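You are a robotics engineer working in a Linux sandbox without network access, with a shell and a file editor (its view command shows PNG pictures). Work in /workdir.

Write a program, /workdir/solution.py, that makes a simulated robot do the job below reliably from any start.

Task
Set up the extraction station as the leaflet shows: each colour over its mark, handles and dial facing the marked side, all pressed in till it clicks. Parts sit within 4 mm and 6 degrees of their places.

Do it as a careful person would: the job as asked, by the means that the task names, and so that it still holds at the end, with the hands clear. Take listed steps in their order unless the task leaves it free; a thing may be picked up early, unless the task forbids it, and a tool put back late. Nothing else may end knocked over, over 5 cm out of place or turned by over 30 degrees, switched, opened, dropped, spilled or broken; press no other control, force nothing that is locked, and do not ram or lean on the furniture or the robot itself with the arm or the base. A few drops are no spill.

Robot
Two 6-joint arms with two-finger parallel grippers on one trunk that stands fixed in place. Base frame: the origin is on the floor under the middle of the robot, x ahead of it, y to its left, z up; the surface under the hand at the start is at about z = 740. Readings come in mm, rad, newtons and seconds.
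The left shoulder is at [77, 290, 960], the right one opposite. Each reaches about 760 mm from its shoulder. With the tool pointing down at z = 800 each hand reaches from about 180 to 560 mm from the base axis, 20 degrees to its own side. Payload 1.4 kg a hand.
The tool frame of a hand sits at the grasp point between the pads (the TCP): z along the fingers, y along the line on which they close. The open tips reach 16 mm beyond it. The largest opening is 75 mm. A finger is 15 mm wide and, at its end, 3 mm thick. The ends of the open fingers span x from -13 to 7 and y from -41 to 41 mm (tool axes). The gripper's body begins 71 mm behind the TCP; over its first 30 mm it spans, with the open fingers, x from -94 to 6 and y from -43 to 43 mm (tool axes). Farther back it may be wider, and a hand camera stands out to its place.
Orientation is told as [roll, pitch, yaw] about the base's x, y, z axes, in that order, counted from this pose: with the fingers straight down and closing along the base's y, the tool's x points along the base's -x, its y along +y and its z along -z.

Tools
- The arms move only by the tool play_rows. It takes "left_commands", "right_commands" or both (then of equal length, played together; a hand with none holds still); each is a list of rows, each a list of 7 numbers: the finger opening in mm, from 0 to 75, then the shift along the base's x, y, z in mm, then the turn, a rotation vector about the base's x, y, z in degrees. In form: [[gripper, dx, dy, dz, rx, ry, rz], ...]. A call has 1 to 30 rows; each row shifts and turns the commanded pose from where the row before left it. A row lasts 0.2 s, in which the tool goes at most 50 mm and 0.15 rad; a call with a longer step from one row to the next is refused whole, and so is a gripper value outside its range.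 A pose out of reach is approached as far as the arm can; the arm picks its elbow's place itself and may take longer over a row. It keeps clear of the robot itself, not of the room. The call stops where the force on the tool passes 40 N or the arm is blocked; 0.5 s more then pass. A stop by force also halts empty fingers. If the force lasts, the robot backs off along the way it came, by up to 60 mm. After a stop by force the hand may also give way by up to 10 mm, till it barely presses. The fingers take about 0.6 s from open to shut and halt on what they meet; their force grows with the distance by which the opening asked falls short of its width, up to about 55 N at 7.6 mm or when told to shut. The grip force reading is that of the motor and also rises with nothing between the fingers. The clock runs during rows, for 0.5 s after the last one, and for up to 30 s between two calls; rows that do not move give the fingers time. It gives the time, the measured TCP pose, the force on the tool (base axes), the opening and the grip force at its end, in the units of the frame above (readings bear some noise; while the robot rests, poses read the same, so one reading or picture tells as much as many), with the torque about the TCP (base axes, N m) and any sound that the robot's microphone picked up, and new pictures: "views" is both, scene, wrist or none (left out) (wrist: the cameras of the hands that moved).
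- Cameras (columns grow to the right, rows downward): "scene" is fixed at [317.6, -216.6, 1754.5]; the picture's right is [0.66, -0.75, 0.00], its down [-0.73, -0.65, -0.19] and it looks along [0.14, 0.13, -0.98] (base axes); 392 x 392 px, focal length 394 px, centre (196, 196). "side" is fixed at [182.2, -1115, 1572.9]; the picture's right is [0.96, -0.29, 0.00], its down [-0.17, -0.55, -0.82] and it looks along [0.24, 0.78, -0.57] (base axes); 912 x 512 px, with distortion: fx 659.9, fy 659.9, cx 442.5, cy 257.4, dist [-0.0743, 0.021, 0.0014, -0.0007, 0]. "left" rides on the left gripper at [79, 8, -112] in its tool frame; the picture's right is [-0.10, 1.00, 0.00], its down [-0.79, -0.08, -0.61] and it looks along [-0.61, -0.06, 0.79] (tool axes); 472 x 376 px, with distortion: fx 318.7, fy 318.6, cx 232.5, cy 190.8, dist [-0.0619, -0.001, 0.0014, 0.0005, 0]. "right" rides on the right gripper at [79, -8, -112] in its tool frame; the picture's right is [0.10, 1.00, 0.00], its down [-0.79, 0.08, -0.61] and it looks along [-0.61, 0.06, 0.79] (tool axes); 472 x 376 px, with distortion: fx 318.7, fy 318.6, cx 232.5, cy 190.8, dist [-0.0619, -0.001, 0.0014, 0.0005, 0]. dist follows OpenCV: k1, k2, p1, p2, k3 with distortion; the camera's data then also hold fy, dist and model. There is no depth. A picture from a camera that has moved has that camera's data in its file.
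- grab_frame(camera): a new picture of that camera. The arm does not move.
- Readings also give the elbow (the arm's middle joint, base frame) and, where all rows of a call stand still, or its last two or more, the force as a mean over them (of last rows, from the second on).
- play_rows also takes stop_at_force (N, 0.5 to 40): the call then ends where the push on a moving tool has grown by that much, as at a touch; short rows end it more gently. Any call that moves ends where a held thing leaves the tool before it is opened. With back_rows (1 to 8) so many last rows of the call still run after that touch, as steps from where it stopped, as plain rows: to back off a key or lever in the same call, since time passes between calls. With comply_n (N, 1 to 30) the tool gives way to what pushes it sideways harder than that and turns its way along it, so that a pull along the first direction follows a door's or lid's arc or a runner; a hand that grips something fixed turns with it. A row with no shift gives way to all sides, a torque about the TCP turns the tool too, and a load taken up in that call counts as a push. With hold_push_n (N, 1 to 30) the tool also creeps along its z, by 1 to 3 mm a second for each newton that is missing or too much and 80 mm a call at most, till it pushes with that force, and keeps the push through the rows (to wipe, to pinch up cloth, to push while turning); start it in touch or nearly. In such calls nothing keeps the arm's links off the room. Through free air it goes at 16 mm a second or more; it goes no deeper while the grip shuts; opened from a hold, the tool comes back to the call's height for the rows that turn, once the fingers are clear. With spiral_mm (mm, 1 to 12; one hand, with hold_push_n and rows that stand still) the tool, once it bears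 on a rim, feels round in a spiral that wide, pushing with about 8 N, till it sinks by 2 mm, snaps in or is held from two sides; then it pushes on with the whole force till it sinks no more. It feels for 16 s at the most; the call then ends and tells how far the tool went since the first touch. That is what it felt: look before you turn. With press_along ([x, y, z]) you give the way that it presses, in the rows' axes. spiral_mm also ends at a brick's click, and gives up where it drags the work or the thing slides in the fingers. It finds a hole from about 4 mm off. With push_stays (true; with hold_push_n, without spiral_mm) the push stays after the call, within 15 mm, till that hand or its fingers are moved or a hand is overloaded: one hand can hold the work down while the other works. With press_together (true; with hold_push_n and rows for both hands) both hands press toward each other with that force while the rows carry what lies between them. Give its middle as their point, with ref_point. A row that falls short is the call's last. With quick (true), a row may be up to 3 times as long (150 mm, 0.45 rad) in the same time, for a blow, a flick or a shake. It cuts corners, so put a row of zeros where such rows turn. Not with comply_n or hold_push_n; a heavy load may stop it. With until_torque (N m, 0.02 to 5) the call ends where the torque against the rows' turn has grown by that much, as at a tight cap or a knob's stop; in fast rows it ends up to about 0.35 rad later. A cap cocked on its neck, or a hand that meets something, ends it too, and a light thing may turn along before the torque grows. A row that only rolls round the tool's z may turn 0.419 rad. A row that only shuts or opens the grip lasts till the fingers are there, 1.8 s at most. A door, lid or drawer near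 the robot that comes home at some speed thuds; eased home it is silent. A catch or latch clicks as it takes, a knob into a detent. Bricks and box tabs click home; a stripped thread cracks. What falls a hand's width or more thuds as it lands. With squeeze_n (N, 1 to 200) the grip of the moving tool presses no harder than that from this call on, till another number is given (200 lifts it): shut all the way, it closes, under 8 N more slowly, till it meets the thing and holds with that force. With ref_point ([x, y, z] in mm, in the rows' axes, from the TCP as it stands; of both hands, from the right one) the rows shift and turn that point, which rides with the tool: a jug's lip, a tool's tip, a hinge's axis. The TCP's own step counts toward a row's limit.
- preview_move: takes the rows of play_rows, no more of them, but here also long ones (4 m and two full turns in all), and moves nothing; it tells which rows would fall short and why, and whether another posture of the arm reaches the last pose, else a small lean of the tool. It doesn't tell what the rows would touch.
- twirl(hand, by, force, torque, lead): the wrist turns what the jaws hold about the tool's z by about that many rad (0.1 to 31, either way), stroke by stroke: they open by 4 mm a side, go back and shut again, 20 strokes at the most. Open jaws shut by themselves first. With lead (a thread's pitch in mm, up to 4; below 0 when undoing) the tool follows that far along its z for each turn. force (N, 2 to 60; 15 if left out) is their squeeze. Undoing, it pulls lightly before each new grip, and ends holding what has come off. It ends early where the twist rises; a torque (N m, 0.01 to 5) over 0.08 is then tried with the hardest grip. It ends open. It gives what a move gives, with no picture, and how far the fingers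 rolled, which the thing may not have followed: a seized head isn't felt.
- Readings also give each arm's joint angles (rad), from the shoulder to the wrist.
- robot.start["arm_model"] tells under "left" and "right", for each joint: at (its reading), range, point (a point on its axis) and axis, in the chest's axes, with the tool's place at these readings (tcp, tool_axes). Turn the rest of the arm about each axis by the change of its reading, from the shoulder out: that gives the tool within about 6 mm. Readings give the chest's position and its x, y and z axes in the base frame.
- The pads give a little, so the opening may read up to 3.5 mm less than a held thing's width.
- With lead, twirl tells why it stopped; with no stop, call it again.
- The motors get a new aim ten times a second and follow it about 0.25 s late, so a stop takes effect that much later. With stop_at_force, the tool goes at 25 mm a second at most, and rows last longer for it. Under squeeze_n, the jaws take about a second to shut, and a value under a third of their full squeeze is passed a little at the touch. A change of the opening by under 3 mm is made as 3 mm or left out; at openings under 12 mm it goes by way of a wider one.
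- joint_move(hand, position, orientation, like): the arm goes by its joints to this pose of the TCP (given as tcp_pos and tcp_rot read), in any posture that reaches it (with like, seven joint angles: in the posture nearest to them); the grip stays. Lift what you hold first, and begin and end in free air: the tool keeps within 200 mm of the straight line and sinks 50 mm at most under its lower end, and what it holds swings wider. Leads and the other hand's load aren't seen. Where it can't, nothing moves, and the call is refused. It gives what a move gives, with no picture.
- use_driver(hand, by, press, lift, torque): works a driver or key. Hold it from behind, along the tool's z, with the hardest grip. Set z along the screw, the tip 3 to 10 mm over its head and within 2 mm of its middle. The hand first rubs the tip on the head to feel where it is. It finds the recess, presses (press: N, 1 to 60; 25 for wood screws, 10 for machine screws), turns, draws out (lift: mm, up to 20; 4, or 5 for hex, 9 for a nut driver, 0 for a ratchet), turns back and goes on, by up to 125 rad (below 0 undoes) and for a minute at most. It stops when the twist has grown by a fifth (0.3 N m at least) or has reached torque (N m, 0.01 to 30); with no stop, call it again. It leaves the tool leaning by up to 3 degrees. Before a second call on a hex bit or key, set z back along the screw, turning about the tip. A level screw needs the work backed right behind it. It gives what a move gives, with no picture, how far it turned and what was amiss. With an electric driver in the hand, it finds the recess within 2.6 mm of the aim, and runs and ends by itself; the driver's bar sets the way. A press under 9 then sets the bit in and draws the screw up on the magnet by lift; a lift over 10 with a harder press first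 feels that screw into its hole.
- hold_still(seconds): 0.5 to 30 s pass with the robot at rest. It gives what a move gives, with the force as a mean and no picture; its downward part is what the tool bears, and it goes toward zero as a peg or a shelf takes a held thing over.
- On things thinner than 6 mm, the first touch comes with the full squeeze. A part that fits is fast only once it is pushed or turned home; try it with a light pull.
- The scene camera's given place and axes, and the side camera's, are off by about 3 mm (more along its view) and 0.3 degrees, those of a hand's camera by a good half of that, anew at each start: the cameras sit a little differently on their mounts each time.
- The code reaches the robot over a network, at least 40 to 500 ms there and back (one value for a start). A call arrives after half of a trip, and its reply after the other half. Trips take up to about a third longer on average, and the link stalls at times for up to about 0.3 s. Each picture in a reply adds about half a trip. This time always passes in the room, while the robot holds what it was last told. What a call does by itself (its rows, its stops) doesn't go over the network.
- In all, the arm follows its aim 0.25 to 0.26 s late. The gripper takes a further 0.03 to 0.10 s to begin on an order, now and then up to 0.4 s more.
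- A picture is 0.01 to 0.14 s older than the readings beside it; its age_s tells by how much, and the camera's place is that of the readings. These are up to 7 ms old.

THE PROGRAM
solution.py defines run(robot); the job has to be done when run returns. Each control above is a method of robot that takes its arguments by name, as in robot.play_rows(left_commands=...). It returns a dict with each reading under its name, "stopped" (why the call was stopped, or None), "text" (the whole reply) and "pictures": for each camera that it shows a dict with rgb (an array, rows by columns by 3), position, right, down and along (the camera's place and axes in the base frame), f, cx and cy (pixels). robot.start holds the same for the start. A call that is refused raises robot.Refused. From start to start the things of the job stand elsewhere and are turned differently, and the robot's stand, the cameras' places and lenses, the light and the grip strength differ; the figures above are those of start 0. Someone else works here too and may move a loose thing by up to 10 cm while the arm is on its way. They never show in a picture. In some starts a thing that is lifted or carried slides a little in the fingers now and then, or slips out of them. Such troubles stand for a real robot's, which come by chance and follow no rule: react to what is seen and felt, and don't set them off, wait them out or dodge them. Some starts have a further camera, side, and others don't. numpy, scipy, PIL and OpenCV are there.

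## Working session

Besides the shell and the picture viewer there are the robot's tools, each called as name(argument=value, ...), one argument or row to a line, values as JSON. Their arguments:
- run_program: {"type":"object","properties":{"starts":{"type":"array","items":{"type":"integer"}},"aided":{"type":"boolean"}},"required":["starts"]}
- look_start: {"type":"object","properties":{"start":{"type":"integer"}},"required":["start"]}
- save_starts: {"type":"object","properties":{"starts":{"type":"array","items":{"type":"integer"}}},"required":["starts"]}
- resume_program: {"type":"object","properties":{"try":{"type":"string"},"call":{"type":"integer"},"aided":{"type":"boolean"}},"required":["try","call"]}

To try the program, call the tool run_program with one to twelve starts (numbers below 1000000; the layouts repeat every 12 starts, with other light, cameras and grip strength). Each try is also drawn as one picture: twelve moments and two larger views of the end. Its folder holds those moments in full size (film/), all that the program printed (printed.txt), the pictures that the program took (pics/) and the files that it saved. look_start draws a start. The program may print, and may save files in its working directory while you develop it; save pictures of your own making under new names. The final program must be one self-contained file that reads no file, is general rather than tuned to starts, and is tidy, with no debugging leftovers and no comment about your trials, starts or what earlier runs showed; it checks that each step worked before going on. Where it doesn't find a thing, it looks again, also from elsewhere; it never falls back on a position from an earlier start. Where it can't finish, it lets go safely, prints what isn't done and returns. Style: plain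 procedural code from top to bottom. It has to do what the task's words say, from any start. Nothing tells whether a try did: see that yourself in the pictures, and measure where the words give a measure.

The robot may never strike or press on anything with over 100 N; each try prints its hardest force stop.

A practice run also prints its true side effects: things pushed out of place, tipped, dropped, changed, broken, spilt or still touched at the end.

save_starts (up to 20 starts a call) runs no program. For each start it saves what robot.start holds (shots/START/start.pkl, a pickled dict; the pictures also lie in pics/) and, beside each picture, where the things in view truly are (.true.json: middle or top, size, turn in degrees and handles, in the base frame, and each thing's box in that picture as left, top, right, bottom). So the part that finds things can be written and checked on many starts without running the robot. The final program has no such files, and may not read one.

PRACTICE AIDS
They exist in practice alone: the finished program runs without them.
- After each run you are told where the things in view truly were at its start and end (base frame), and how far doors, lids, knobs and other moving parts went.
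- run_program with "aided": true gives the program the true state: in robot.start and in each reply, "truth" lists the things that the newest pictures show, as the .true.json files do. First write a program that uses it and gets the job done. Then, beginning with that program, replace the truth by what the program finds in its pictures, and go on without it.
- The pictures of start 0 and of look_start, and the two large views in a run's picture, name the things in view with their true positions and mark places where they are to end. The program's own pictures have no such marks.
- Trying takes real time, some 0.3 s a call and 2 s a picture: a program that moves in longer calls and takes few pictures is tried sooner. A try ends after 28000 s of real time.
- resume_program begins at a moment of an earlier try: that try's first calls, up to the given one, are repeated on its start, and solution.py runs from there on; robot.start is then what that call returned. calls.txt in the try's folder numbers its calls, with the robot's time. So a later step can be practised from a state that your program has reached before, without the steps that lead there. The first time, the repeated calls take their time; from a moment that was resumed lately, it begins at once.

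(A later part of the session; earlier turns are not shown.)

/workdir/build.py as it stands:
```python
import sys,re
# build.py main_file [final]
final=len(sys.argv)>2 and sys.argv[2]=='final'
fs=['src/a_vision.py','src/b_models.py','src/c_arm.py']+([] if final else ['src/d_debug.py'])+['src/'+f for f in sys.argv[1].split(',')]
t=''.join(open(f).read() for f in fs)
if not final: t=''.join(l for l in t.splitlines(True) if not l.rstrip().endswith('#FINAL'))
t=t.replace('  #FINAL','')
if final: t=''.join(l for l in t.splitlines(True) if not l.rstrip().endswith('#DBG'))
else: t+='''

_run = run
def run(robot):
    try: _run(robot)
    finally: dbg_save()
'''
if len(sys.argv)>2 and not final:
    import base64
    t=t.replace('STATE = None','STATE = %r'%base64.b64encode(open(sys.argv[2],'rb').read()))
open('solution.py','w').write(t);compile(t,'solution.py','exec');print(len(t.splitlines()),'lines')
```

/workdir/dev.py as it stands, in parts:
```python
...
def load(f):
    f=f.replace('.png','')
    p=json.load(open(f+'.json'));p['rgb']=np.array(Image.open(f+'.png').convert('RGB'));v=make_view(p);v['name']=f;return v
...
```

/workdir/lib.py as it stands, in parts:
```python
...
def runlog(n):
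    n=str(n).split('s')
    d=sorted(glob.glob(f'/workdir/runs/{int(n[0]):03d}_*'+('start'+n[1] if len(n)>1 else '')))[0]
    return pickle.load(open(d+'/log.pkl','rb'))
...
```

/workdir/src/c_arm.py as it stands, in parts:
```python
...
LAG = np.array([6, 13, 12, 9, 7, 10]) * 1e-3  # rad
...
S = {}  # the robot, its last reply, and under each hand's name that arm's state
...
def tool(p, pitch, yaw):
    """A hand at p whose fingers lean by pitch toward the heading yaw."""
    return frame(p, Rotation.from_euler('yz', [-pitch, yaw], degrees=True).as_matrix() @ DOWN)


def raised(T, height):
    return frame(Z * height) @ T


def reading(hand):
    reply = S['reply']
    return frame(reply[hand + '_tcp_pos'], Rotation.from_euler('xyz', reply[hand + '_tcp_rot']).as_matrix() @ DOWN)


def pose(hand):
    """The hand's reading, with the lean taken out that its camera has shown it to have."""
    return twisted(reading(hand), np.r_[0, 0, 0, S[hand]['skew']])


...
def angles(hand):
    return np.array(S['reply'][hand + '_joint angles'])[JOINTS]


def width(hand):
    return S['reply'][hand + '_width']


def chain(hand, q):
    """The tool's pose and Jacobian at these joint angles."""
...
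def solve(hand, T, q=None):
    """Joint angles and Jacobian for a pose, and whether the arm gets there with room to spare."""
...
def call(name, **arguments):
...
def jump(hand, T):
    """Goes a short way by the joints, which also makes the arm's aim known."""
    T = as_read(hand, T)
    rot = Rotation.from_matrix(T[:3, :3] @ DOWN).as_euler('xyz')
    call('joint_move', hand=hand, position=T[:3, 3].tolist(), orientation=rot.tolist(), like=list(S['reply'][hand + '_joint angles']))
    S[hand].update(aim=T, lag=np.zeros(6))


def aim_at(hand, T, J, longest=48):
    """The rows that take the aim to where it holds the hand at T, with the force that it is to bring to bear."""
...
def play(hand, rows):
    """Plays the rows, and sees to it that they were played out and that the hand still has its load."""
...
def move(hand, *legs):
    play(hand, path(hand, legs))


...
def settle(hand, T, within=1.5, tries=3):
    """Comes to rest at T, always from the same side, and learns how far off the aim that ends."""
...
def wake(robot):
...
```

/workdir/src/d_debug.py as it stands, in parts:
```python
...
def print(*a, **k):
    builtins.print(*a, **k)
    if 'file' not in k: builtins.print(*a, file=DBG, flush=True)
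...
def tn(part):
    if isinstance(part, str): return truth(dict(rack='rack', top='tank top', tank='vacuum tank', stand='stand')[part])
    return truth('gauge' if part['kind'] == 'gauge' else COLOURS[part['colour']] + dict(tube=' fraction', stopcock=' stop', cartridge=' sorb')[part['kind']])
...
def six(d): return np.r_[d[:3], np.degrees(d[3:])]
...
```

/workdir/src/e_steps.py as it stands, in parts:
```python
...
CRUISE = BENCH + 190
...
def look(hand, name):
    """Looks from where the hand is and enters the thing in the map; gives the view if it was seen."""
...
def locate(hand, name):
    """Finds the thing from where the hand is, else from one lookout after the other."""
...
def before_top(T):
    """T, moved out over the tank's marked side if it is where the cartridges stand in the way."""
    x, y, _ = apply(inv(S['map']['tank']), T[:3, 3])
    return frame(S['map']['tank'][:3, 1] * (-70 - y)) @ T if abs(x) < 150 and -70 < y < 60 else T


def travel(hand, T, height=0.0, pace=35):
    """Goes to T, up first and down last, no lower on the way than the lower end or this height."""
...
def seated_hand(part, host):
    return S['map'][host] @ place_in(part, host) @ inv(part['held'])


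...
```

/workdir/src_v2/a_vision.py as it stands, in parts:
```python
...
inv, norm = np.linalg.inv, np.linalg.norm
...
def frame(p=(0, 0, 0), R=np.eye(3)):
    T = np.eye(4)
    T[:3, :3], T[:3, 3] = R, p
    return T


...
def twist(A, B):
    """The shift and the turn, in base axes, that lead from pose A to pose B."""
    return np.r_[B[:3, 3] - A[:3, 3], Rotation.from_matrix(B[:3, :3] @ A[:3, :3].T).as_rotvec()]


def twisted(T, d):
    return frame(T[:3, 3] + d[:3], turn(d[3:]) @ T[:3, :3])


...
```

```bash
cd /workdir && f=runs/022_start18/printed.txt; n=$(grep -n "===== top" $f | head -1 | cut -d: -f1); awk -v n=$n 'NR>=n' $f | grep -v "see #\|follow" | sed -n 1,140p | cut -c1-190
```

```text
[108 217s] ===== top calls so far 150
[109 221s] approach stand pitch 20.00 off [-1.8 -3.1  0.8  1.8  1.9 -0.8]
[110 222s] settle left [-0.2  0.6  1.1  0.   0.2  0. ] bias [ 3.2  0.9  2.5 -0.   0.1 -0.1]
[111 224s]   at grasp [ 0.8  1.  -1.1]
[112 225s] grip blue stopcock 13.10 [([429.0, 98.0, 776.0], -98.0, 1)]
[112 225s]   held [ 0.  -1.6  0.1  0.1  0.4 -0.1] middle 0.01 0.91
[115 233s]   hover off [  3.1   3.  -14.1   0.4  -0.1   0.3]
[116 234s] settle left [-0.1 -0.   1.6 -0.4 -0.3 -0.1] bias [ 3.1  0.9  3.8 -0.3 -0.1 -0.1]
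[116 234s]   hover off [-0.4 -0.   1.7 -1.  -0.7  0.4]
[117 236s] settle left [-0.6 -0.7  0.2  0.1  0.1 -0.2] bias [ 2.6  0.3  3.9 -0.3 -0.1 -0.3]
[118 237s]   entry [ 0.1 -0.5  0.4 -0.4 -0.1  0. ] [([353.0, -124.0, 868.0], -157.0, 1)]
[119 239s]   push 5 [-0.9 -0.5 -1.3 -0.  -0.   0. ] [([353.0, -124.0, 868.0], -157.0, 1)]  [-5.3, 9.0, 4.6]
[120 240s]   push 10 [-1.5 -0.5 -2.7  0.3  0.2 -0. ] [([353.0, -124.0, 867.0], -157.0, 1)]  [-2.7, 5.1, 11.6]
[121 241s]    ! None ['heard: snap']
[121 241s]   push 13 [-1.2 -0.5 -4.5  0.7  0.5  0. ] [([353.0, -124.0, 867.0], -157.0, 1)]  [1.5, -1.5, 17.8]
[124 247s]   sits blue stopcock [ 0.2 -0.7 -1.   0.2  0.1  1. ] 0.83 [([353.0, -124.0, 867.0], -157.0, 0)] [([400.0, -111.0, 838.0], -158.0, 0)]
[124 247s] ===== blue_stopcock calls so far 172
[125 251s] approach stand pitch 25.00 off [-0.4  0.6 -1.9  2.7  0.2 -0.1]
[126 252s] settle left [ 2.6  1.3 -0.1  0.2 -0.3  0.2] bias [ 4.7  1.3  3.9 -0.1 -0.3 -0.1]
[127 254s]   at grasp [-0.9 -2.  -1.3]
[128 255s] grip yellow stopcock 13.10 [([435.0, 143.0, 776.0], -101.0, 3)]
[128 255s]   held [-0.   1.3  1.3  0.2  2.3  3.3] middle 0.02 0.92
[131 263s]   hover off [  0.7   0.7 -14.6   0.4   0.2   0.3]
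[132 265s] settle left [ 0.4 -1.4  2.   0.  -0.1 -0. ] bias [ 5.   0.2  5.5 -0.1 -0.4 -0.1]
[132 265s]   hover off [ 0.6 -1.8  1.5 -0.2 -0.2 -0.2]
[133 267s] settle left [-0.8  0.5 -1.2  0.  -0.1 -0.1] bias [ 4.3  0.6  4.5 -0.1 -0.4 -0.1]
[134 269s] settle left [ 0.8 -1.6  0.5 -0.4 -0.  -0.1] bias [ 5.  -0.7  5.  -0.4 -0.4 -0.2]
[135 271s] settle left [-0.7  1.4 -0.8  0.2  0.3 -0. ] bias [ 4.4  0.5  4.4 -0.2 -0.2 -0.2]
[136 272s]   entry [ 1.3 -2.9  7.2 -0.3 -0.3  0. ] [([399.0, -109.0, 874.0], -158.0, 1)]
[136 272s]   MISSED yellow stopcock
[138 275s]   hover off [ 0.3  1.9 -6.4  0.3  0.4  0.2]
[139 277s] settle left [ 0.   1.5 -0.1  0.4 -0.1 -0.1] bias [ 4.5  1.7  4.3  0.1 -0.3 -0.3]
[140 279s] settle left [ 0.4 -2.6  4.4 -0.3 -0.4  0.1] bias [ 4.8 -0.4  7.7 -0.2 -0.6 -0.2]
[141 281s] settle left [-0.7  2.6 -7.5  0.3  0.3  0.2] bias [ 4.3  1.7  1.7  0.1 -0.4 -0.1]
[142 282s]   entry [ 0.1 -0.4  0.5  0.1 -0.5  0. ] [([398.0, -106.0, 868.0], -158.0, 1)]
[143 284s]   push 5 [-0.6 -0.  -0.8  0.1 -0.2  0.2] [([398.0, -106.0, 868.0], -158.0, 1)]  [5.2, -4.7, 5.0]
[144 285s]   push 10 [-1.3  0.3 -3.1  0.1 -0.1  0.2] [([398.0, -106.0, 868.0], -158.0, 1)]  [-4.8, 7.0, 8.0]
[145 286s]   push 13 [-1.2  0.8 -4.   0.2  0.1  0.2] [([397.0, -106.0, 867.0], -158.0, 1)]  [-2.5, 2.7, 11.5]
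[146 287s]    ! None ['heard: snap']
[146 287s]   push 16 [-1.5  0.5 -5.7  0.5  0.3  0.2] [([398.0, -106.0, 867.0], -158.0, 1)]  [0.6, -1.0, 17.1]
[149 293s]   sits yellow stopcock [ 0.2 -0.6 -0.7  0.1  0.2 -0.4] 0.88 [([398.0, -106.0, 867.0], -158.0, 0)] [([399.0, -110.0, 838.0], -158.0, 0)]
[149 293s] ===== yellow_stopcock calls so far 204
[150 298s] approach stand pitch 30.00 off [-1.  -6.5  2.2  1.8  0.9 -0.4]
[151 299s] approach stand pitch 30.00 off [-1.7 -4.5  0.9 -0.1  0.1 -0.5]
[152 300s] settle left [-1.2 -1.7  0.9  0.   0.4 -0. ] bias [ 3.3  0.4  2.4  0.1 -0.1 -0.1]
[153 302s]   at grasp [ 3.4 -2.1  2.2]
[154 303s] grip red stopcock 13.10 [([423.0, 56.0, 776.0], -98.0, 0)]
[154 303s]   held [-0.  -3.6 -2.1 -0.7  0.5 -0. ] middle 0.01 0.93
[157 311s]   hover off [  3.8  -1.1 -11.2   0.2  -0.1  -0.3]
[158 313s] settle left [-0.1 -1.4 -0.1  0.1 -0.2 -0.1] bias [ 3.2 -0.7  2.3  0.2 -0.2 -0.1]
[158 313s]   hover off [-0.1 -1.2 -0.4  0.4 -0.4 -0.1]
[159 315s] settle left [ 1.   0.7  2.5 -0.3 -0.2  0.1] bias [ 4.  -0.1  4.3 -0.  -0.4 -0.1]
[160 317s] settle left [-0.4  1.3 -0.9 -0.  -0.  -0.1] bias [ 3.7  0.9  3.5 -0.1 -0.4 -0.2]
[161 319s] settle left [-2.3 -0.5  3.   0.2  0.1  0. ] bias [ 1.9  0.5  5.9  0.1 -0.3 -0.1]
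[162 320s]   entry [ 2.6 -1.   7.6 -0.2 -0.5  0.1] [([445.0, -88.0, 874.0], -158.0, 1)]
[162 320s]   MISSED red stopcock
[164 322s]   hover off [ 1.7 -0.5 -5.4 -0.3  0.1  0.4]
[165 324s] settle left [ 0.9 -0.9 -2.7  0.   0.2  0. ] bias [ 2.6 -0.2  3.8  0.1 -0.2 -0.1]
[166 326s] settle left [ 1.7  0.3  3.1 -0.4 -0.3 -0.2] bias [ 4.   0.1  6.2 -0.2 -0.4 -0.3]
[167 328s] settle left [ 1.4  3.  -0.   0.   0.1  0. ] bias [ 5.2  2.5  6.2 -0.2 -0.4 -0.2]
[168 329s]   entry [ 3.1  1.2  5.6 -0.2 -0.1 -0.3] [([443.0, -89.0, 874.0], -158.0, 1)]
[168 329s]   MISSED red stopcock
[170 331s]   hover off [-1.4 -1.9 -8.6 -0.2 -0.3  0.2]
[171 333s] settle left [-1.6 -3.2  2.5 -0.2 -0.5  0.1] bias [ 3.9 -0.1  8.2 -0.4 -0.8 -0.1]
[171 333s]   hover off [-2.  -3.6  1.8 -0.1 -0.5  0. ]
[172 335s] settle left [-0.8  2.2 -6.3  0.4  0.5  0.1] bias [ 3.3  1.7  3.2 -0.1 -0.3 -0.1]
[172 335s]   hover off [-0.7  2.3 -6.5  0.5  0.9 -0.4]
[173 337s] settle left [ 1.  -1.4  2.4 -0.1 -0.1  0.1] bias [ 4.1  0.5  5.1 -0.1 -0.4 -0. ]
[174 339s] settle left [ 1.  -0.6 -0.4 -0.1 -0.1 -0.1] bias [ 4.9 -0.   4.7 -0.2 -0.4 -0.1]
[175 341s] settle left [-1.4  0.8 -1.5  0.3  0.1  0.2] bias [ 3.8  0.6  3.5  0.1 -0.3  0. ]
[176 342s]   entry [ 0.9 -0.4  6.3 -0.2  0.   0.1] [([443.0, -89.0, 874.0], -158.0, 0)]
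[176 342s]   MISSED red stopcock
[178 344s]   hover off [ 0.9 -0.4 -1.2 -0.6 -0.6  0.1]
[179 346s] settle left [-1.   0.3  1.3 -0.4 -0.2  0. ] bias [ 3.1  0.8  4.6 -0.2 -0.5  0. ]
[180 348s] settle left [-0.4  1.4  1.8  0.  -0.2 -0.1] bias [ 2.7  1.9  6.  -0.2 -0.6 -0. ]
[181 350s] settle left [-0.2  0.8  3.9 -0.2 -0.1 -0.1] bias [ 2.6  2.5  9.  -0.3 -0.7 -0.1]
[182 351s]   entry [ 0.9 -1.2  6.8 -0.6 -0.7  0.1] [([443.0, -87.0, 874.0], -158.0, 1)]
[182 351s]   MISSED red stopcock
[184 353s]   hover off [ -1.   -0.3 -13.8   0.9   0.8  -0.1]
[185 355s] settle left [ 1.2 -2.3 -0.7  0.1  0.2 -0. ] bias [ 3.6  0.6  8.4 -0.3 -0.5 -0.2]
[185 355s]   hover off [ 1.  -2.8 -0.6  0.2  0.  -0.1]
[186 357s] settle left [-0.1  0.3 -4.3  0.3  0.2  0.1] bias [ 3.5  0.8  5.  -0.1 -0.3 -0.1]
[187 359s] settle left [-0.9 -1.5 -2.8 -0.   0.1 -0. ] bias [ 2.8 -0.4  2.7 -0.1 -0.2 -0.1]
[188 360s] settle left [-0.3  1.9  2.7 -0.3 -0.6  0.2] bias [ 2.6  1.1  4.9 -0.3 -0.7  0.1]
[189 361s]   entry [ 0.8 -2.2  8.1 -0.9 -0.7  0.3] [([442.0, -91.0, 874.0], -158.0, 1)]
[189 361s]   MISSED red stopcock
[191 364s]   hover off [ 0.3  1.1 -8.9  0.4  1.   0.6]
[192 366s] settle left [ 0.3 -0.4 -1.6  0.2  0.3 -0.1] bias [ 2.9  0.7  3.6 -0.1 -0.5 -0. ]
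[193 367s]   entry [ 1.4 -3.4  7.3 -1.  -0.9  0.1] [([447.0, -89.0, 874.0], -157.0, 1)]
[193 367s]   MISSED red stopcock
[195 369s]   hover off [-1.3 -0.9 -4.3  0.4  0.4  0.2]
[196 371s] settle left [-0.4  1.2 -1.4  0.2  0.2 -0.3] bias [ 2.6  1.7  2.4  0.  -0.3 -0.2]
[197 373s] settle left [-0.8  1.3 -0.2  0.1  0.   0.1] bias [ 2.   2.8  2.3  0.1 -0.3 -0.2]
[198 375s] settle left [ 0.6 -0.5  2.4 -0.2 -0.2  0.2] bias [ 2.5  2.4  4.2 -0.  -0.4 -0. ]
[199 376s]   entry [-1.   0.8  6.1  0.4  0.1 -0.1] [([442.0, -89.0, 874.0], -158.0, 1)]
[199 376s]   MISSED red stopcock
[201 378s]   hover off [ 0.5 -1.9 -4.6 -0.2 -0.  -0.5]
[202 380s] settle left [-0.6 -0.1  4.7 -0.   0.  -0.2] bias [ 2.   2.3  8.  -0.1 -0.4 -0.2]
[203 382s] settle left [-0.2 -2.  -1.9 -0.  -0.   0. ] bias [ 1.8  0.7  6.4 -0.1 -0.4 -0.1]
[204 384s] settle left [ 0.1  1.2 -3.1  0.1  0.1 -0.1] bias [ 1.9  1.6  3.9 -0.  -0.4 -0.2]
[205 385s]   entry [ 0.4 -2.2  6.2 -0.4 -0.4  0.1] [([444.0, -85.0, 874.0], -158.0, 1)]
[205 385s]   MISSED red stopcock
Trouble with the red stopcock: the red stopcock does not go home.
[212 396s]   hover off [ -2.4  -4.5 -11.9  -0.3   0.6  -0.1]
[213 398s] settle left [ 0.2 -1.8 -2.2 -0.   0.1 -0.1] bias [ 2.1  0.1  2.2 -0.1 -0.3 -0.3]
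[213 398s]   hover off [-1.6 -4.2 -2.1 -0.4 -0.3 -0.6]
[214 400s] settle left [-0.2  1.1 -1.7  0.3  0.2 -0.1] bias [ 1.9  1.   0.8  0.2 -0.1 -0.3]
[214 400s]   hover off [ 0.3  1.1 -1.5  0.5  0.   0.3]
[215 401s] settle left [ 2.5 -1.6  1.5 -0.1 -0.1  0.3] bias [ 3.9 -0.2  2.   0.1 -0.2 -0.1]
[216 403s] settle left [-0.9  0.   1.4 -0.   0.  -0.3] bias [ 3.2 -0.2  3.1  0.1 -0.2 -0.3]
[217 404s] settle left [-0.1  1.6 -3.   0.1  0.3  0.2] bias [ 3.1  1.1  0.7  0.2  0.1 -0.1]
[218 406s]   entry [ 1.9  1.5 -0.7  0.1  0.   0.3] [([423.0, 55.0, 776.0], -99.0, 1)]
[219 407s]   push 3 [ 1.5  1.8 -1.5  0.   0.2  0.3] [([423.0, 55.0, 775.0], -99.0, 1)]  [-2.1, 0.3, 6.1]
[220 408s]   push 6 [ 1.   1.3 -2.2  0.   0.4  0.3] [([423.0, 55.0, 775.0], -98.0, 1)]  [-3.1, 1.7, 10.9]
[224 415s] approach stand pitch 30.00 off [ 1.6  1.6 -0.2  0.  -0.3  0.1]
[225 417s] settle left [ 0.4 -0.5  0.8 -0.3 -0.4  0. ] bias [ 3.4  0.6  1.4 -0.  -0.2 -0.1]
[226 418s]   at grasp [0.  1.  1.3]
[227 420s] grip red stopcock 12.90 [([423.0, 55.0, 775.0], -98.0, 0)]
[227 420s]   held [ 0.   1.  -1.4  0.1 -0.4  0. ] middle 0.01 0.94
[230 427s]   hover off [  3.8   1.4 -13.3   1.4   0.3   0.5]
[231 430s] settle left [-0.1  1.3 -0.4  0.1 -0.2 -0.2] bias [ 3.3  1.6  1.1  0.  -0.3 -0.3]
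[231 430s]   hover off [-0.1  1.7 -1.2 -0.5 -0.3 -0.1]
[232 432s] settle left [-1.8 -0.6  2.7  0.1 -0.1 -0. ] bias [ 1.9  1.2  3.2  0.1 -0.4 -0.3]
[233 433s] settle left [ 0.7  2.4 -0.3  0.1  0.3  0.2] bias [ 2.4  3.1  3.   0.2 -0.2 -0.1]
[234 435s] settle left [ 1.2 -0.9  2.5 -0.2 -0.3  0.1] bias [ 3.3  2.4  5.  -0.  -0.4 -0.1]
[235 436s]   entry [ 0.  -0.6  3.8 -0.1 -0.1 -0. ] [([443.0, -89.0, 870.0], -157.0, 1)]
[236 438s]   push 5 [-0.5  0.6  0.2  0.2  0.3  0.2] [([442.0, -88.0, 868.0], -157.0, 1)]  [2.5, -1.4, 5.8]
[237 439s]   push 10 [-1.   0.6 -2.1  0.7  0.6  0.3] [([442.0, -88.0, 868.0], -157.0, 0)]  [-0.2, 1.1, 13.2]
[238 440s]    ! None ['heard: snap']
[238 440s]   push 13 [-0.8  0.6 -4.5  0.9  1.1  0.3] [([443.0, -88.0, 867.0], -157.0, 1)]  [-4.7, 5.9, 15.4]
[241 446s]   sits red stopcock [ 0.1 -0.5 -0.6  0.1  0.2  0.9] 0.93 [([443.0, -88.0, 867.0], -157.0, 0)] [([400.0, -110.0, 838.0], -158.0, 0)]
[241 446s] ===== red_stopcock calls so far 322
[242 450s] approach stand pitch 25.00 off [-4.5  4.6 -3.6  1.9  1.6 -0.4]
[243 451s] approach stand pitch 25.00 off [-0.9 -3.2 -2.3 -0.2  0.3  0.3]
[244 453s] settle left [-1.1 -0.7 -3.4  0.3  0.3  0.1] bias [ 2.4  1.8  2.3  0.2 -0.2 -0. ]
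[245 454s]   at grasp [ 0.9 -0.2  0. ]
[246 456s] grip blue cartridge 13.80 [([484.0, 137.0, 777.0], -100.0, 1)]
[246 456s]   held [-0.   0.2  0.2  0.3 -0.1  0.8] middle -0.00 0.95
[249 463s]   hover off [ 4.4  1.2 -9.5  0.2 -0.2  0.2]
[250 465s] settle left [ 0.  -1.   2.2 -0.5 -0.3  0.1] bias [ 2.5  1.   4.  -0.2 -0.5  0.1]
```

```bash
cd /workdir && cat > src/x_spiral.py <<'EOF'


def insert(part, host):
    gap = (26 - part['foot'] if host == 'stand' else part['depth']) + 7
    over = seated_hand(part, host)
    over = raised(over, max(CRUISE - over[2, 3], 15))
    travel('left', before_top(over), CRUISE, 30)
    locate('left', host)
    travel('left', raised(seated_hand(part, host), gap + (22 if part['kind'] == 'gauge' else 8)), pose('left')[2, 3], 20)
    for shift in (2.5 * X, -2.5 * X, 2.5 * Y, -2.5 * Y, 2.5 * (X + Y), -2.5 * (X + Y), 2 * (X - Y), 0 * X):
        for _ in range(4):
            locate('left', host)
            hover = raised(seated_hand(part, host), gap)
            off = twist(pose('left'), hover)
            if norm(off * [1, 1, .4, 50, 50, 30]) < 4:
                break
            settle('left', hover, tries=1)
        goal = frame(S['map'][host][:3, :3] @ shift) @ seated_hand(part, host)
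        entry, S['snapped'] = raised(goal, gap - 8), False
        settle('left', raised(goal, gap - 4), 2, 1)
        move('left', (entry, 5))
        print('shift', shift, 'entry', six(twist(seated_hand(part, host), pose('left'))), tn(part), tn('tank'))
        t0 = S['reply']['time_s']
        r = call('play_rows', left_commands=[[0] * 7] * 2, hold_push_n=8, spiral_mm=5, press_along=[0, 0, -1])
        print(r['stopped'], [l for l in r['text'].split('\n') if l.strip() and not re.match(r'(left_|right_|time_s|chest |\w+ joints allow)', l)], r['time_s'] - t0)
        print('  after', six(twist(seated_hand(part, host), pose('left'))), tn(part), tn('tank'), r['left_ft_force'], width('left'))
        r = call('play_rows', left_commands=[[0, 0, 0, 5, 0, 0, 0]] * 5)
        print('  up', six(twist(seated_hand(part, host), pose('left'))), tn(part))
        jump('left', pose('left'))
        before = part['held']
        look('left', host)
        print('  held change', six(twist(np.eye(4), inv(before) @ part['held'])))
    raise SystemError


_run0 = run
def run(robot):
    try: _run0(robot)
    except SystemError: pass
EOF
python3 build.py e_steps.py,x_spiral.py runs/022_start18/state_yellow_stopcock.pkl
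```

```text
1344 lines
```

resume_program(
  try="022_start18",
  call=204,
  aided=true,
)

```text
start 18: the program ran to its end; ended at 515 s after 84 calls; force stops 0; side effects: sp tap red is still touched; picture: runs/023_start18/film.png
truly, at the start (base frame, mm): vacuum tank middle [583.0, -127.0, 786.0], turned -89.0 degrees; collecting rack middle [456.0, -295.0, 780.0], turned -112.0 degrees; tank top middle [715.0, -328.0, 758.0], turned -100.0 degrees; red fraction tube middle [521.0, 85.0, 789.0], turned -98.0 degrees; yellow fraction tube middle [515.0, 41.0, 789.0], turned -98.0 degrees; blue fraction tube middle [527.0, 128.0, 789.0], turned -98.0 degrees; vacuum gauge middle [564.0, 79.0, 788.0], turned -98.0 degrees; red stopcock middle [423.0, 54.0, 775.0], turned -98.0 degrees; red sorbent cartridge middle [471.0, 47.0, 777.0], turned -98.0 degrees; yellow stopcock middle [435.0, 141.0, 775.0], turned -98.0 degrees; yellow sorbent cartridge middle [477.0, 91.0, 777.0], turned -98.0 degrees; blue stopcock middle [429.0, 97.0, 775.0], turned -98.0 degrees; blue sorbent cartridge middle [483.0, 134.0, 777.0], turned -98.0 degrees; cartridge stand middle [499.0, 88.0, 753.0], turned -98.0 degrees; knurled ring nut middle [540.0, 219.0, 765.0], turned -90.0 degrees; stator middle [530.0, 297.0, 751.0], turned -90.0 degrees
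truly, at the end (base frame, mm): vacuum tank middle [393.0, -113.0, 786.0], turned -158.0 degrees; collecting rack middle [400.0, -112.0, 786.0], turned -158.0 degrees; tank top middle [402.0, -112.0, 842.0], turned -158.0 degrees; red fraction tube middle [445.0, -95.0, 787.0], turned -158.0 degrees; yellow fraction tube middle [400.0, -112.0, 787.0], turned -156.0 degrees; blue fraction tube middle [355.0, -129.0, 787.0], turned -159.0 degrees; vacuum gauge middle [564.0, 79.0, 788.0], turned -98.0 degrees; red stopcock middle [446.0, -92.0, 871.0], turned -158.0 degrees; red sorbent cartridge middle [471.0, 48.0, 777.0], turned -98.0 degrees; yellow stopcock middle [401.0, -110.0, 871.0], turned -158.0 degrees; yellow sorbent cartridge middle [477.0, 92.0, 777.0], turned -98.0 degrees; blue stopcock middle [357.0, -128.0, 871.0], turned -158.0 degrees; blue sorbent cartridge middle [483.0, 135.0, 777.0], turned -98.0 degrees; cartridge stand middle [499.0, 88.0, 753.0], turned -98.0 degrees; knurled ring nut middle [540.0, 219.0, 765.0], turned -90.0 degrees; trap column middle [608.0, 270.0, 747.0], turned -90.0 degrees
.1 -4.2 -3.6 -1.2] [([446.0, -91.0, 874.0], -159.0, 5)]
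  held change [ 0.   0.   0.1  0.2 -0.1 -0.1]
shift [-0.  -2.5 -0. ] entry [ 0.3  3.   8.1  0.2 -0.2  0.1] [([443.0, -83.0, 875.0], -157.0, 1)] [([392.0, -113.0, 786.0], -158.0, 0)]
None ['the left tool went since the first touch: [0.3, 0.3, -0.4]'] 17.30000000000001
  after [ 3.   7.   5.7 -8.6 -5.7 -1.1] [([446.0, -86.0, 874.0], -159.0, 10)] [([392.0, -113.0, 786.0], -158.0, 0)] [-6.9, 2.7, 9.6] 13.1
  up [ 0.7 14.4  7.3 -6.4 -4.6 -0.9] [([443.0, -77.0, 874.0], -158.0, 8)]
  held change [ 0.  -0.2  0.1 -0.3 -0.1 -0.1]
shift [2.5 2.5 0. ] entry [-0.9 -3.7  9.1  0.  -0.  -0.1] [([442.0, -90.0, 875.0], -157.0, 1)] [([392.0, -113.0, 786.0], -158.0, 0)]
None ['the left tool went since the first touch: [0.6, 0.3, -0.3]'] 19.0
  after [ 4.3 -2.9  6.  -7.9 -5.1 -1. ] [([447.0, -95.0, 874.0], -159.0, 9)] [([392.0, -113.0, 786.0], -158.0, 0)] [-6.7, 4.7, 10.0] 13.1
  up [ 3.1  2.5  7.4 -6.  -4.1 -0.7] [([445.0, -89.0, 874.0], -159.0, 7)]
  held change [-0.1 -0.1  0.1 -0.   0.2  0.3]
shift [-2.5 -2.5 -0. ] entry [ 1.6  2.1  7.9 -0.  -0.1 -0.5] [([445.0, -84.0, 875.0], -158.0, 1)] [([392.0, -113.0, 786.0], -158.0, 0)]
None ['the left tool went since the first touch: [0.4, 0.4, -0.2]'] 17.599999999999966
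  after [ 5.6  4.3  5.5 -7.3 -4.7 -1.9] [([448.0, -87.0, 874.0], -160.0, 9)] [([392.0, -113.0, 786.0], -158.0, 0)] [-8.1, 5.8, 9.3] 13.1
  up [ 4.4  7.6  6.7 -5.7 -3.6 -2. ] [([447.0, -83.0, 874.0], -160.0, 6)]
  held change [ 0.   0.1  0.1  0.2 -0.1  0.1]
shift [ 2. -2.  0.] entry [-1.9  1.   9.  -0.4 -0.4  0.1] [([441.0, -86.0, 875.0], -157.0, 1)] [([392.0, -113.0, 786.0], -158.0, 0)]
None ['the left tool went since the first touch: [0.6, 0.4, -0.1]'] 18.599999999999966
  after [ 3.   1.3 -1.  -3.5 -1.6  0.1] [([444.0, -88.0, 867.0], -158.0, 3)] [([392.0, -113.0, 786.0], -158.0, 0)] [-9.2, 7.3, 9.2] 13.1
  up [ 3.5  1.5  0.7 -2.9 -1.1 -0. ] [([444.0, -88.0, 868.0], -158.0, 2)]
  held change [-0.1 -0.5  0.1 -1.   0.1  0.2]
shift [0. 0. 0.] entry [ 0.8 -1.3  7.3  0.1 -0.2  0.1] [([444.0, -88.0, 874.0], -158.0, 1)] [([392.0, -113.0, 786.0], -158.0, 0)]
None ['the left tool went since the first touch: [3.0, -8.0, -5.1]', 'heard: snap'] 14.199999999999932
  after [  4.6 -10.3   1.1  -2.   -0.4   0.3] [([448.0, -97.0, 869.0], -158.0, 4)] [([394.0, -116.0, 789.0], -158.0, 4)] [2.9, -0.5, 11.5] 12.9
  up [ 2.6 -6.1  3.  -0.5  0.2  0.2] [([446.0, -92.0, 871.0], -158.0, 6)]
  held change [ 0.  -1.5  0.4 -2.8 -0.   0.1]
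```

```bash
cd /workdir && cat an10.py
```

```text
from lib import *
import pickle
L,V=runlog(sys.argv[1]); st=pickle.load(open(sys.argv[2],'rb')); S.update(st)
np.set_printoptions(precision=1,suppress=True,linewidth=200)
hand=sys.argv[3]
prev=None
for i in range(int(sys.argv[4]),int(sys.argv[5])):
    l=L[i]; S['reply']=l['reply']; q=angles(hand); T,J=chain(hand,q)
    if hand+'_commands' not in l['args']: continue
    s=l['state'][hand]; e=twist(reading(hand),s['aim'])
    print(i+1,len(l['args'][hand+'_commands']),'q',np.round(q,2).tolist(),'trail',np.linalg.solve(J,e)*1e3,'lag',s['lag']*1e3,'sag',s['sag']*1e3,'sv',np.linalg.svd(J*np.array([1,1,1,200,200,200])[:,None])[1][-1].round())
```

```bash
cd /workdir && cat > an10.py <<'EOF'
from lib import *
import pickle
L,V=runlog(sys.argv[1]); st=pickle.load(open(sys.argv[2],'rb')); S.update(st)
np.set_printoptions(precision=1,suppress=True,linewidth=200)
hand=sys.argv[3]
prev=None
for i in range(int(sys.argv[4]),int(sys.argv[5])):
    l=L[i]; S['reply']=l['reply']; q=angles(hand); T,J=chain(hand,q)
    if hand+'_commands' not in l['args']: continue
    s=l['state'][hand]; e=twist(reading(hand),s['aim'])
    tr=np.linalg.solve(J,e)*1e3
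    print(i+1,len(l['args'][hand+'_commands']),'q',np.round(q*1e3).astype(int),'trail',tr,'lag',s['lag']*1e3,'F',l['reply'][hand+'_ft_force'])
print(J.round(1))
EOF
OMP_NUM_THREADS=1 python3 an10.py 22s18 runs/022_start18/state_yellow_stopcock.pkl left 156 205
```

```text
157 8 q [ 787  813  997  812 1388 -405] trail [  3.   13.9 -29.1  10.6   9.3   1.6] lag [  6. -13.  12.  -9.   7.  10.] F [3.0, -1.6, 1.7]
158 6 q [ 780  833 1007  787 1384 -417] trail [  4.8  29.  -25.8  13.9  10.6   3.9] lag [ 6. 13. 12. -9.  7. 10.] F [4.3, -3.6, 2.0]
159 5 q [ 789  845 1009  780 1395 -417] trail [  1.1  21.  -19.4   9.4   6.9   2.8] lag [ 6. 13. 12. -9.  7. 10.] F [1.4, 0.1, 1.5]
160 6 q [ 787  843 1000  784 1395 -414] trail [ 0.3 15.4 -4.3  0.8  6.3  0.3] lag [ 6. 13. 12. -9.  7. 10.] F [1.9, -0.9, 1.2]
161 6 q [ 782  841 1019  764 1391 -422] trail [  4.7  13.6 -14.7  16.    9.2   4.4] lag [ 6. 13. 12. -9.  7. 10.] F [5.0, -4.2, 3.6]
162 2 q [ 785  840 1026  752 1396 -419] trail [ 4.8 12.6 17.  -6.4  5.5  5.1] lag [ 6. 13. 12. -9.  7. 10.] F [5.2, -3.0, 3.9]
163 2 q [ 785  840 1025  759 1398 -419] trail [ 3.9 14.2 -9.7  4.6  7.3  3.3] lag [ 6. 13. 12. -9.  7. 10.] F [-5.5, 6.1, -1.1]
164 3 q [ 789  834  974  822 1395 -415] trail [  1.6  -9.9 -32.2  18.5  -6.4   3.2] lag [  6. -13. -12.   9.  -7.  10.] F [-0.2, -0.3, -2.7]
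165 5 q [ 785  833 1007  789 1393 -412] trail [  3.2  24.3 -20.7  12.7   6.8   4.4] lag [ 6. 13. 12. -9.  7. 10.] F [2.5, -1.0, 1.6]
166 6 q [ 789  846 1002  789 1395 -405] trail [ -0.   17.2 -19.8  10.7   3.5  -1.2] lag [ 6. 13. 12. -9.  7. 10.] F [-4.8, 4.4, -0.3]
167 6 q [ 791  846  993  789 1395 -407] trail [ -5.7  13.7 -12.1  10.2   1.1  -4.9] lag [ 6. 13. 12. -9.  7. 10.] F [2.2, -2.1, 1.5]
168 3 q [ 778  846 1016  766 1384 -421] trail [ -9.4  11.1  13.8 -11.7  -4.7 -14.4] lag [ -6.  13.  12.  -9.  -7. -10.] F [0.0, -0.9, 3.6]
169 1 q [ 773  845 1016  766 1370 -431] trail [-10.4  15.7 -14.    9.6   2.2 -12.4] lag [ -6.  13.  12.  -9.  -7. -10.] F [-2.2, 1.3, 0.3]
170 3 q [ 777  840  955  838 1382 -421] trail [  4.1  -8.2 -29.   13.8  11.7   7.2] lag [  6. -13. -12.   9.   7.  10.] F [-6.9, 5.9, -3.1]
171 6 q [ 773  838 1002  794 1379 -422] trail [  3.4   9.4 -11.2   3.1   8.9   3.3] lag [ 6. 13. 12. -9.  7. 10.] F [3.5, -2.0, 1.3]
172 7 q [ 785  829  990  794 1388 -415] trail [-0.5 13.8  3.4 -2.2  5.8  1.8] lag [ 6. 13. 12. -9.  7. 10.] F [-1.8, 0.8, 1.1]
173 5 q [ 782  843 1011  780 1379 -424] trail [  0.7  20.6 -21.7  12.    7.2   3.8] lag [ 6. 13. 12. -9.  7. 10.] F [1.6, -1.2, 1.3]
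174 6 q [ 784  845  997  792 1382 -419] trail [ -0.2  24.3 -24.6  10.5   5.3   0.7] lag [ 6. 13. 12. -9.  7. 10.] F [-5.4, 6.1, -0.4]
175 6 q [ 780  852  983  792 1377 -424] trail [  1.8  21.  -15.    8.8  10.2   4.5] lag [ 6. 13. 12. -9.  7. 10.] F [1.4, -0.3, 2.0]
176 3 q [ 782  853 1002  775 1381 -419] trail [  2.8  19.3  11.5 -14.8  11.1   2. ] lag [ 6. 13. 12. -9.  7. 10.] F [2.4, -1.6, 6.2]
177 1 q [ 782  852 1005  773 1381 -419] trail [  2.1  24.5 -20.8  11.6   9.1   4. ] lag [ 6. 13. 12. -9.  7. 10.] F [-4.1, 3.6, -0.9]
178 3 q [ 782  848  967  822 1381 -417] trail [  1.7  -8.1 -44.3  30.6   8.6  -1.7] lag [  6. -13. -12.   9.   7.  10.] F [-0.6, 0.3, -2.2]
179 5 q [ 778  843 1005  782 1382 -419] trail [ 1.7  7.6  5.5 -6.2  7.3  5.1] lag [ 6. 13. 12. -9.  7. 10.] F [2.1, -0.9, 0.6]
180 6 q [ 780  836 1019  768 1379 -415] trail [ 1.   1.6  9.8 -4.2  9.3  2.2] lag [ 6. 13. 12. -9.  7. 10.] F [-3.2, 3.7, 0.4]
181 6 q [ 780  836 1028  763 1384 -415] trail [-0.3 -4.5  7.4  1.9  6.  -0.2] lag [ 6. 13. 12. -9.  7. 10.] F [4.5, -3.9, 1.1]
182 2 q [ 780  817 1070  719 1382 -417] trail [ -1.  -15.3   5.4   5.8   4.1  -0.9] lag [  6. -13.  12.  -9.   7.  10.] F [5.6, -5.8, 1.1]
183 1 q [ 780  817 1070  721 1382 -417] trail [ -0.  -28.6   9.3  -1.3   6.4   0.5] lag [  6. -13.  12.  -9.   7.  10.] F [1.3, 0.0, -1.3]
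184 3 q [ 778  819  983  810 1382 -417] trail [  1.   14.6 -19.4  17.1   4.8   0. ] lag [  6.  13. -12.   9.   7.  10.] F [-5.5, 5.3, -1.5]
185 6 q [ 780  826 1018  785 1386 -417] trail [  1.2  15.4 -22.4  15.5   5.8   1.8] lag [ 6. 13. 12. -9.  7. 10.] F [3.2, -2.6, 1.7]
186 5 q [ 785  833 1005  785 1388 -415] trail [  0.9  17.9 -12.2   7.9   6.9   2.7] lag [ 6. 13. 12. -9.  7. 10.] F [3.9, -3.9, 1.4]
187 5 q [ 784  836 1004  791 1389 -417] trail [  3.5  21.6 -11.    2.9   6.    5.5] lag [ 6. 13. 12. -9.  7. 10.] F [2.7, -0.4, 1.9]
188 5 q [ 787  859  981  799 1384 -415] trail [  2.4  -1.5  20.7 -16.5  11.    5.2] lag [ 6. 13. 12. -9.  7. 10.] F [3.0, -1.4, 1.3]
189 2 q [ 787  827 1049  733 1389 -408] trail [ 1.1 -6.1  9.  -2.3  9.6 -2.1] lag [  6. -13.  12.  -9.   7.  10.] F [5.4, -4.8, 3.3]
190 2 q [ 789  820 1061  723 1393 -403] trail [  1.  -16.9   2.8  -2.2   6.3   0.1] lag [  6. -13.  12.  -9.   7.  10.] F [-0.5, 0.5, -0.8]
191 3 q [ 780  822  993  799 1386 -426] trail [ -6.   23.2 -35.8  27.8  -2.6  -6.3] lag [ -6.  13. -12.   9.  -7. -10.] F [-5.9, 4.4, -2.1]
192 5 q [ 773  833 1018  773 1381 -417] trail [ 2.3 14.1 -1.2 -1.9  8.4  3.8] lag [ 6. 13. 12. -9.  7. 10.] F [-4.3, 3.8, -0.4]
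193 3 q [ 777  834 1040  730 1381 -415] trail [-0.1 22.7  3.4  7.2  8.4  0.7] lag [ 6. 13. 12. -9.  7. 10.] F [3.1, -1.8, 3.6]
194 2 q [ 777  833 1044  726 1386 -408] trail [ 1.4 13.9 -1.5  1.4  3.4 -3.5] lag [ 6. 13. 12. -9.  7. 10.] F [0.1, 0.4, 3.9]
195 3 q [ 778  836  984  806 1379 -426] trail [  0.8  16.  -33.   24.2  -1.7  -6.8] lag [  6.  13. -12.   9.  -7. -10.] F [-4.4, 4.2, -1.3]
196 6 q [ 785  860  965  803 1388 -412] trail [ 0.7 13.1  3.4 -0.6  5.5 -1.4] lag [ 6. 13. 12. -9.  7. 10.] F [0.6, 0.3, 1.5]
197 7 q [ 784  867  958  806 1381 -419] trail [ 0.8  6.9 13.8 -4.2  7.9  0.7] lag [ 6. 13. 12. -9.  7. 10.] F [0.8, -1.0, 1.5]
198 7 q [ 784  864  972  803 1382 -421] trail [ 0.7  5.9  7.9 -3.   8.5  3.3] lag [ 6. 13. 12. -9.  7. 10.] F [6.6, -4.7, 1.9]
199 2 q [ 785  862  984  794 1386 -419] trail [ -0.5   5.9  35.6 -35.7   5.8   4.1] lag [ 6. 13. 12. -9.  7. 10.] F [5.6, -4.4, 6.9]
200 1 q [ 785  862  984  794 1386 -417] trail [ 0.5  6.9  8.8 -3.7  8.4  2.5] lag [ 6. 13. 12. -9.  7. 10.] F [3.4, -2.9, 3.9]
201 3 q [ 775  840  969  827 1381 -417] trail [ -4.4 -11.7 -27.5  18.3  -5.4   0.3] lag [ -6. -13. -12.   9.  -7.  10.] F [3.3, -4.6, -0.7]
202 5 q [ 771  833 1035  764 1375 -422] trail [ 1.2  3.5 -5.1 13.7  6.6  0.8] lag [ 6. 13. 12. -9.  7. 10.] F [-1.9, 3.1, 1.3]
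203 6 q [ 768  824 1023  787 1372 -428] trail [ 4.4 10.1 -5.   5.6  8.8  4.4] lag [ 6. 13. 12. -9.  7. 10.] F [3.1, -2.5, 0.8]
204 6 q [ 775  833 1004  796 1375 -422] trail [ 1.9  7.4  9.8 -4.2  7.2  1.1] lag [ 6. 13. 12. -9.  7. 10.] F [-0.3, 1.3, 0.5]
205 3 q [ 775  829 1047  747 1375 -421] trail [-0.2 12.2 19.9 -8.4  6.1 -1.4] lag [ 6. 13. 12. -9.  7. 10.] F [4.7, -2.6, 6.3]
[[-395.9  -47.8 -175.2 -163.5  121.8  -41.5]
 [-383.2   46.9  171.7  160.1  113.9  -14.4]
 [  -0.  -530.7 -336.   -84.3  -12.8   -2.2]
 [   0.     0.7    0.7    0.7    0.6   -0.2]
 [   0.     0.7    0.7    0.7   -0.6    0.5]
 [  -1.     0.    -0.     0.     0.5    0.9]]
```

```bash
cd /workdir && cat > src/x_settle.py <<'EOF'


def run(robot):
    wake(robot)
    rng = np.random.default_rng(1)
    hand = 'left'
    T = raised(S['map']['top'] @ tool((-48, 0, 29 + 31), 30, 90), 40)
    travel(hand, T, CRUISE)
    settle(hand, T)
    J = solve(hand, T)[1]
    arm = S[hand]
    def raw(d, n=1):
        d = J @ d
        arm['aim'] = twisted(arm['aim'], d)
        return [[float(arm['opening']), *(d[:3] / n).tolist(), *np.degrees(d[3:] / n).tolist()]] * n
    for j in (1, 2):
        settle(hand, T, tries=1)
        P0 = reading(hand)
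        out = []
        for k in range(10):
            play(hand, raw(np.eye(6)[j] * .003))
            out.append(np.linalg.solve(J, twist(P0, reading(hand))) * 1e3)
        print('joint', j)
        print(np.array(out).T[1:4])
    rate = np.linalg.solve(J, [0, 0, -1, 0, 0, 0])
    print('rate', rate * 1e3)
    sign = np.where(np.abs(rate) > 1e-4, np.sign(rate), 1)
    def up(length, least): return twisted(T, -J @ (sign * np.maximum(np.abs(rate) * length, least)))
    def a(): move(hand, (up(20, .016), 25), (T, 7))
    def b(): move(hand, (up(20, .016), 25), (T, 2))
    def c(): move(hand, (up(30, .04), 25), (T, 7))
    def d(): move(hand, (up(30, .04), 25), (up(5, .01), 7), (T, 1.5))
    def e():
        move(hand, (T, 7))
        arm['lag'] = np.zeros(6)
        rows = aim_at(hand, T, J)
        last = np.zeros(6)
        for k, amp in enumerate(np.linspace(2.0, .2, 13)):
            w = (-1) ** k * amp * LAG * [1, 1, -1, 1, 1, 1]
            rows += raw(w - last); last = w
        rows += raw(-last)
        play(hand, rows)
    for f in (a, b, c, d, e):
        res = []
        for k in range(8):
            move(hand, (frame(rng.uniform(-6, 6, 3)) @ T, 10))
            f()
            res.append(six(twist(T, pose(hand))))
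        res = np.array(res)
        print(f.__name__, 'mean', res.mean(0), 'sd', np.round(res.std(0), 2).tolist())
EOF
python3 build.py e_steps.py,x_settle.py runs/022_start18/state_yellow_stopcock.pkl
```

```text
1355 lines
```

resume_program(
  try="022_start18",
  call=204,
  aided=true,
)

```text
start 18: the program ran to its end; ended at 461 s after 113 calls; force stops 0; side effects: none; picture: runs/024_start18/film.png
truly, at the start (base frame, mm): vacuum tank middle [583.0, -127.0, 786.0], turned -89.0 degrees; collecting rack middle [456.0, -295.0, 780.0], turned -112.0 degrees; tank top middle [715.0, -328.0, 758.0], turned -100.0 degrees; red fraction tube middle [521.0, 85.0, 789.0], turned -98.0 degrees; yellow fraction tube middle [515.0, 41.0, 789.0], turned -98.0 degrees; blue fraction tube middle [527.0, 128.0, 789.0], turned -98.0 degrees; vacuum gauge middle [564.0, 79.0, 788.0], turned -98.0 degrees; red stopcock middle [423.0, 54.0, 775.0], turned -98.0 degrees; red sorbent cartridge middle [471.0, 47.0, 777.0], turned -98.0 degrees; yellow stopcock middle [435.0, 141.0, 775.0], turned -98.0 degrees; yellow sorbent cartridge middle [477.0, 91.0, 777.0], turned -98.0 degrees; blue stopcock middle [429.0, 97.0, 775.0], turned -98.0 degrees; blue sorbent cartridge middle [483.0, 134.0, 777.0], turned -98.0 degrees; cartridge stand middle [499.0, 88.0, 753.0], turned -98.0 degrees; knurled ring nut middle [540.0, 219.0, 765.0], turned -90.0 degrees; stator middle [530.0, 297.0, 751.0], turned -90.0 degrees
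truly, at the end (base frame, mm): vacuum tank middle [392.0, -113.0, 786.0], turned -158.0 degrees; collecting rack middle [399.0, -111.0, 786.0], turned -158.0 degrees; tank top middle [399.0, -110.0, 838.0], turned -158.0 degrees; blue fraction tube middle [355.0, -129.0, 787.0], turned -159.0 degrees; vacuum gauge middle [564.0, 79.0, 788.0], turned -98.0 degrees; red sorbent cartridge middle [471.0, 48.0, 777.0], turned -98.0 degrees; yellow stopcock middle [398.0, -106.0, 867.0], turned -158.0 degrees; yellow sorbent cartridge middle [477.0, 92.0, 777.0], turned -98.0 degrees; blue stopcock middle [353.0, -124.0, 867.0], turned -157.0 degrees; blue sorbent cartridge middle [483.0, 135.0, 777.0], turned -98.0 degrees; cartridge stand middle [499.0, 88.0, 753.0], turned -98.0 degrees; knurled ring nut middle [540.0, 219.0, 765.0], turned -90.0 degrees; stator middle [530.0, 297.0, 751.0], turned -90.0 degrees; trap column middle [608.0, 270.0, 747.0], turned -90.0 degrees; waste vial middle [665.0, 250.0, 764.0], turned -90.0 degrees
joint 1
[[ -4.4  -4.6  -8.1  -7.5  -7.9  -8.3 -10.4  -8.7  -8.2   1. ]
 [ 13.5  15.3  29.1  27.5  31.1  29.   32.3  40.3  38.2   8.5]
 [ -9.2 -12.2 -18.7 -17.6 -20.7 -11.9 -15.3 -26.4 -24.5  -6.5]]
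joint 2
[[-13.5 -19.4 -17.  -16.4 -16.3 -17.9 -19.  -19.2 -18.8 -18.5]
 [ 27.8  45.4  36.2  34.3  41.8  45.4  46.6  46.   51.8  46.7]
 [-16.4 -28.1 -14.9 -13.6 -21.2 -23.2 -12.8 -12.9 -18.3  -5.5]]
rate [-0.  -0.7  5.2 -4.5 -0.  -0. ]
a mean [-0.4  0.4 -0.4 -0.1 -0.  -0.1] sd [0.64, 0.82, 1.37, 0.1, 0.22, 0.09]
b mean [-1.7  2.   4.  -0.5 -0.1 -0.3] sd [0.88, 0.71, 3.25, 0.19, 0.27, 0.09]
c mean [-2.3  2.9  6.3 -0.6 -0.3 -0.2] sd [0.47, 0.79, 0.72, 0.17, 0.17, 0.04]
d mean [-3.5  3.8  6.3 -0.3 -0.1 -0.2] sd [0.46, 0.53, 0.99, 0.14, 0.23, 0.1]
e mean [-2.7  5.3  7.2 -0.2 -0.3 -0.4] sd [0.41, 0.63, 1.91, 0.14, 0.17, 0.1]
```

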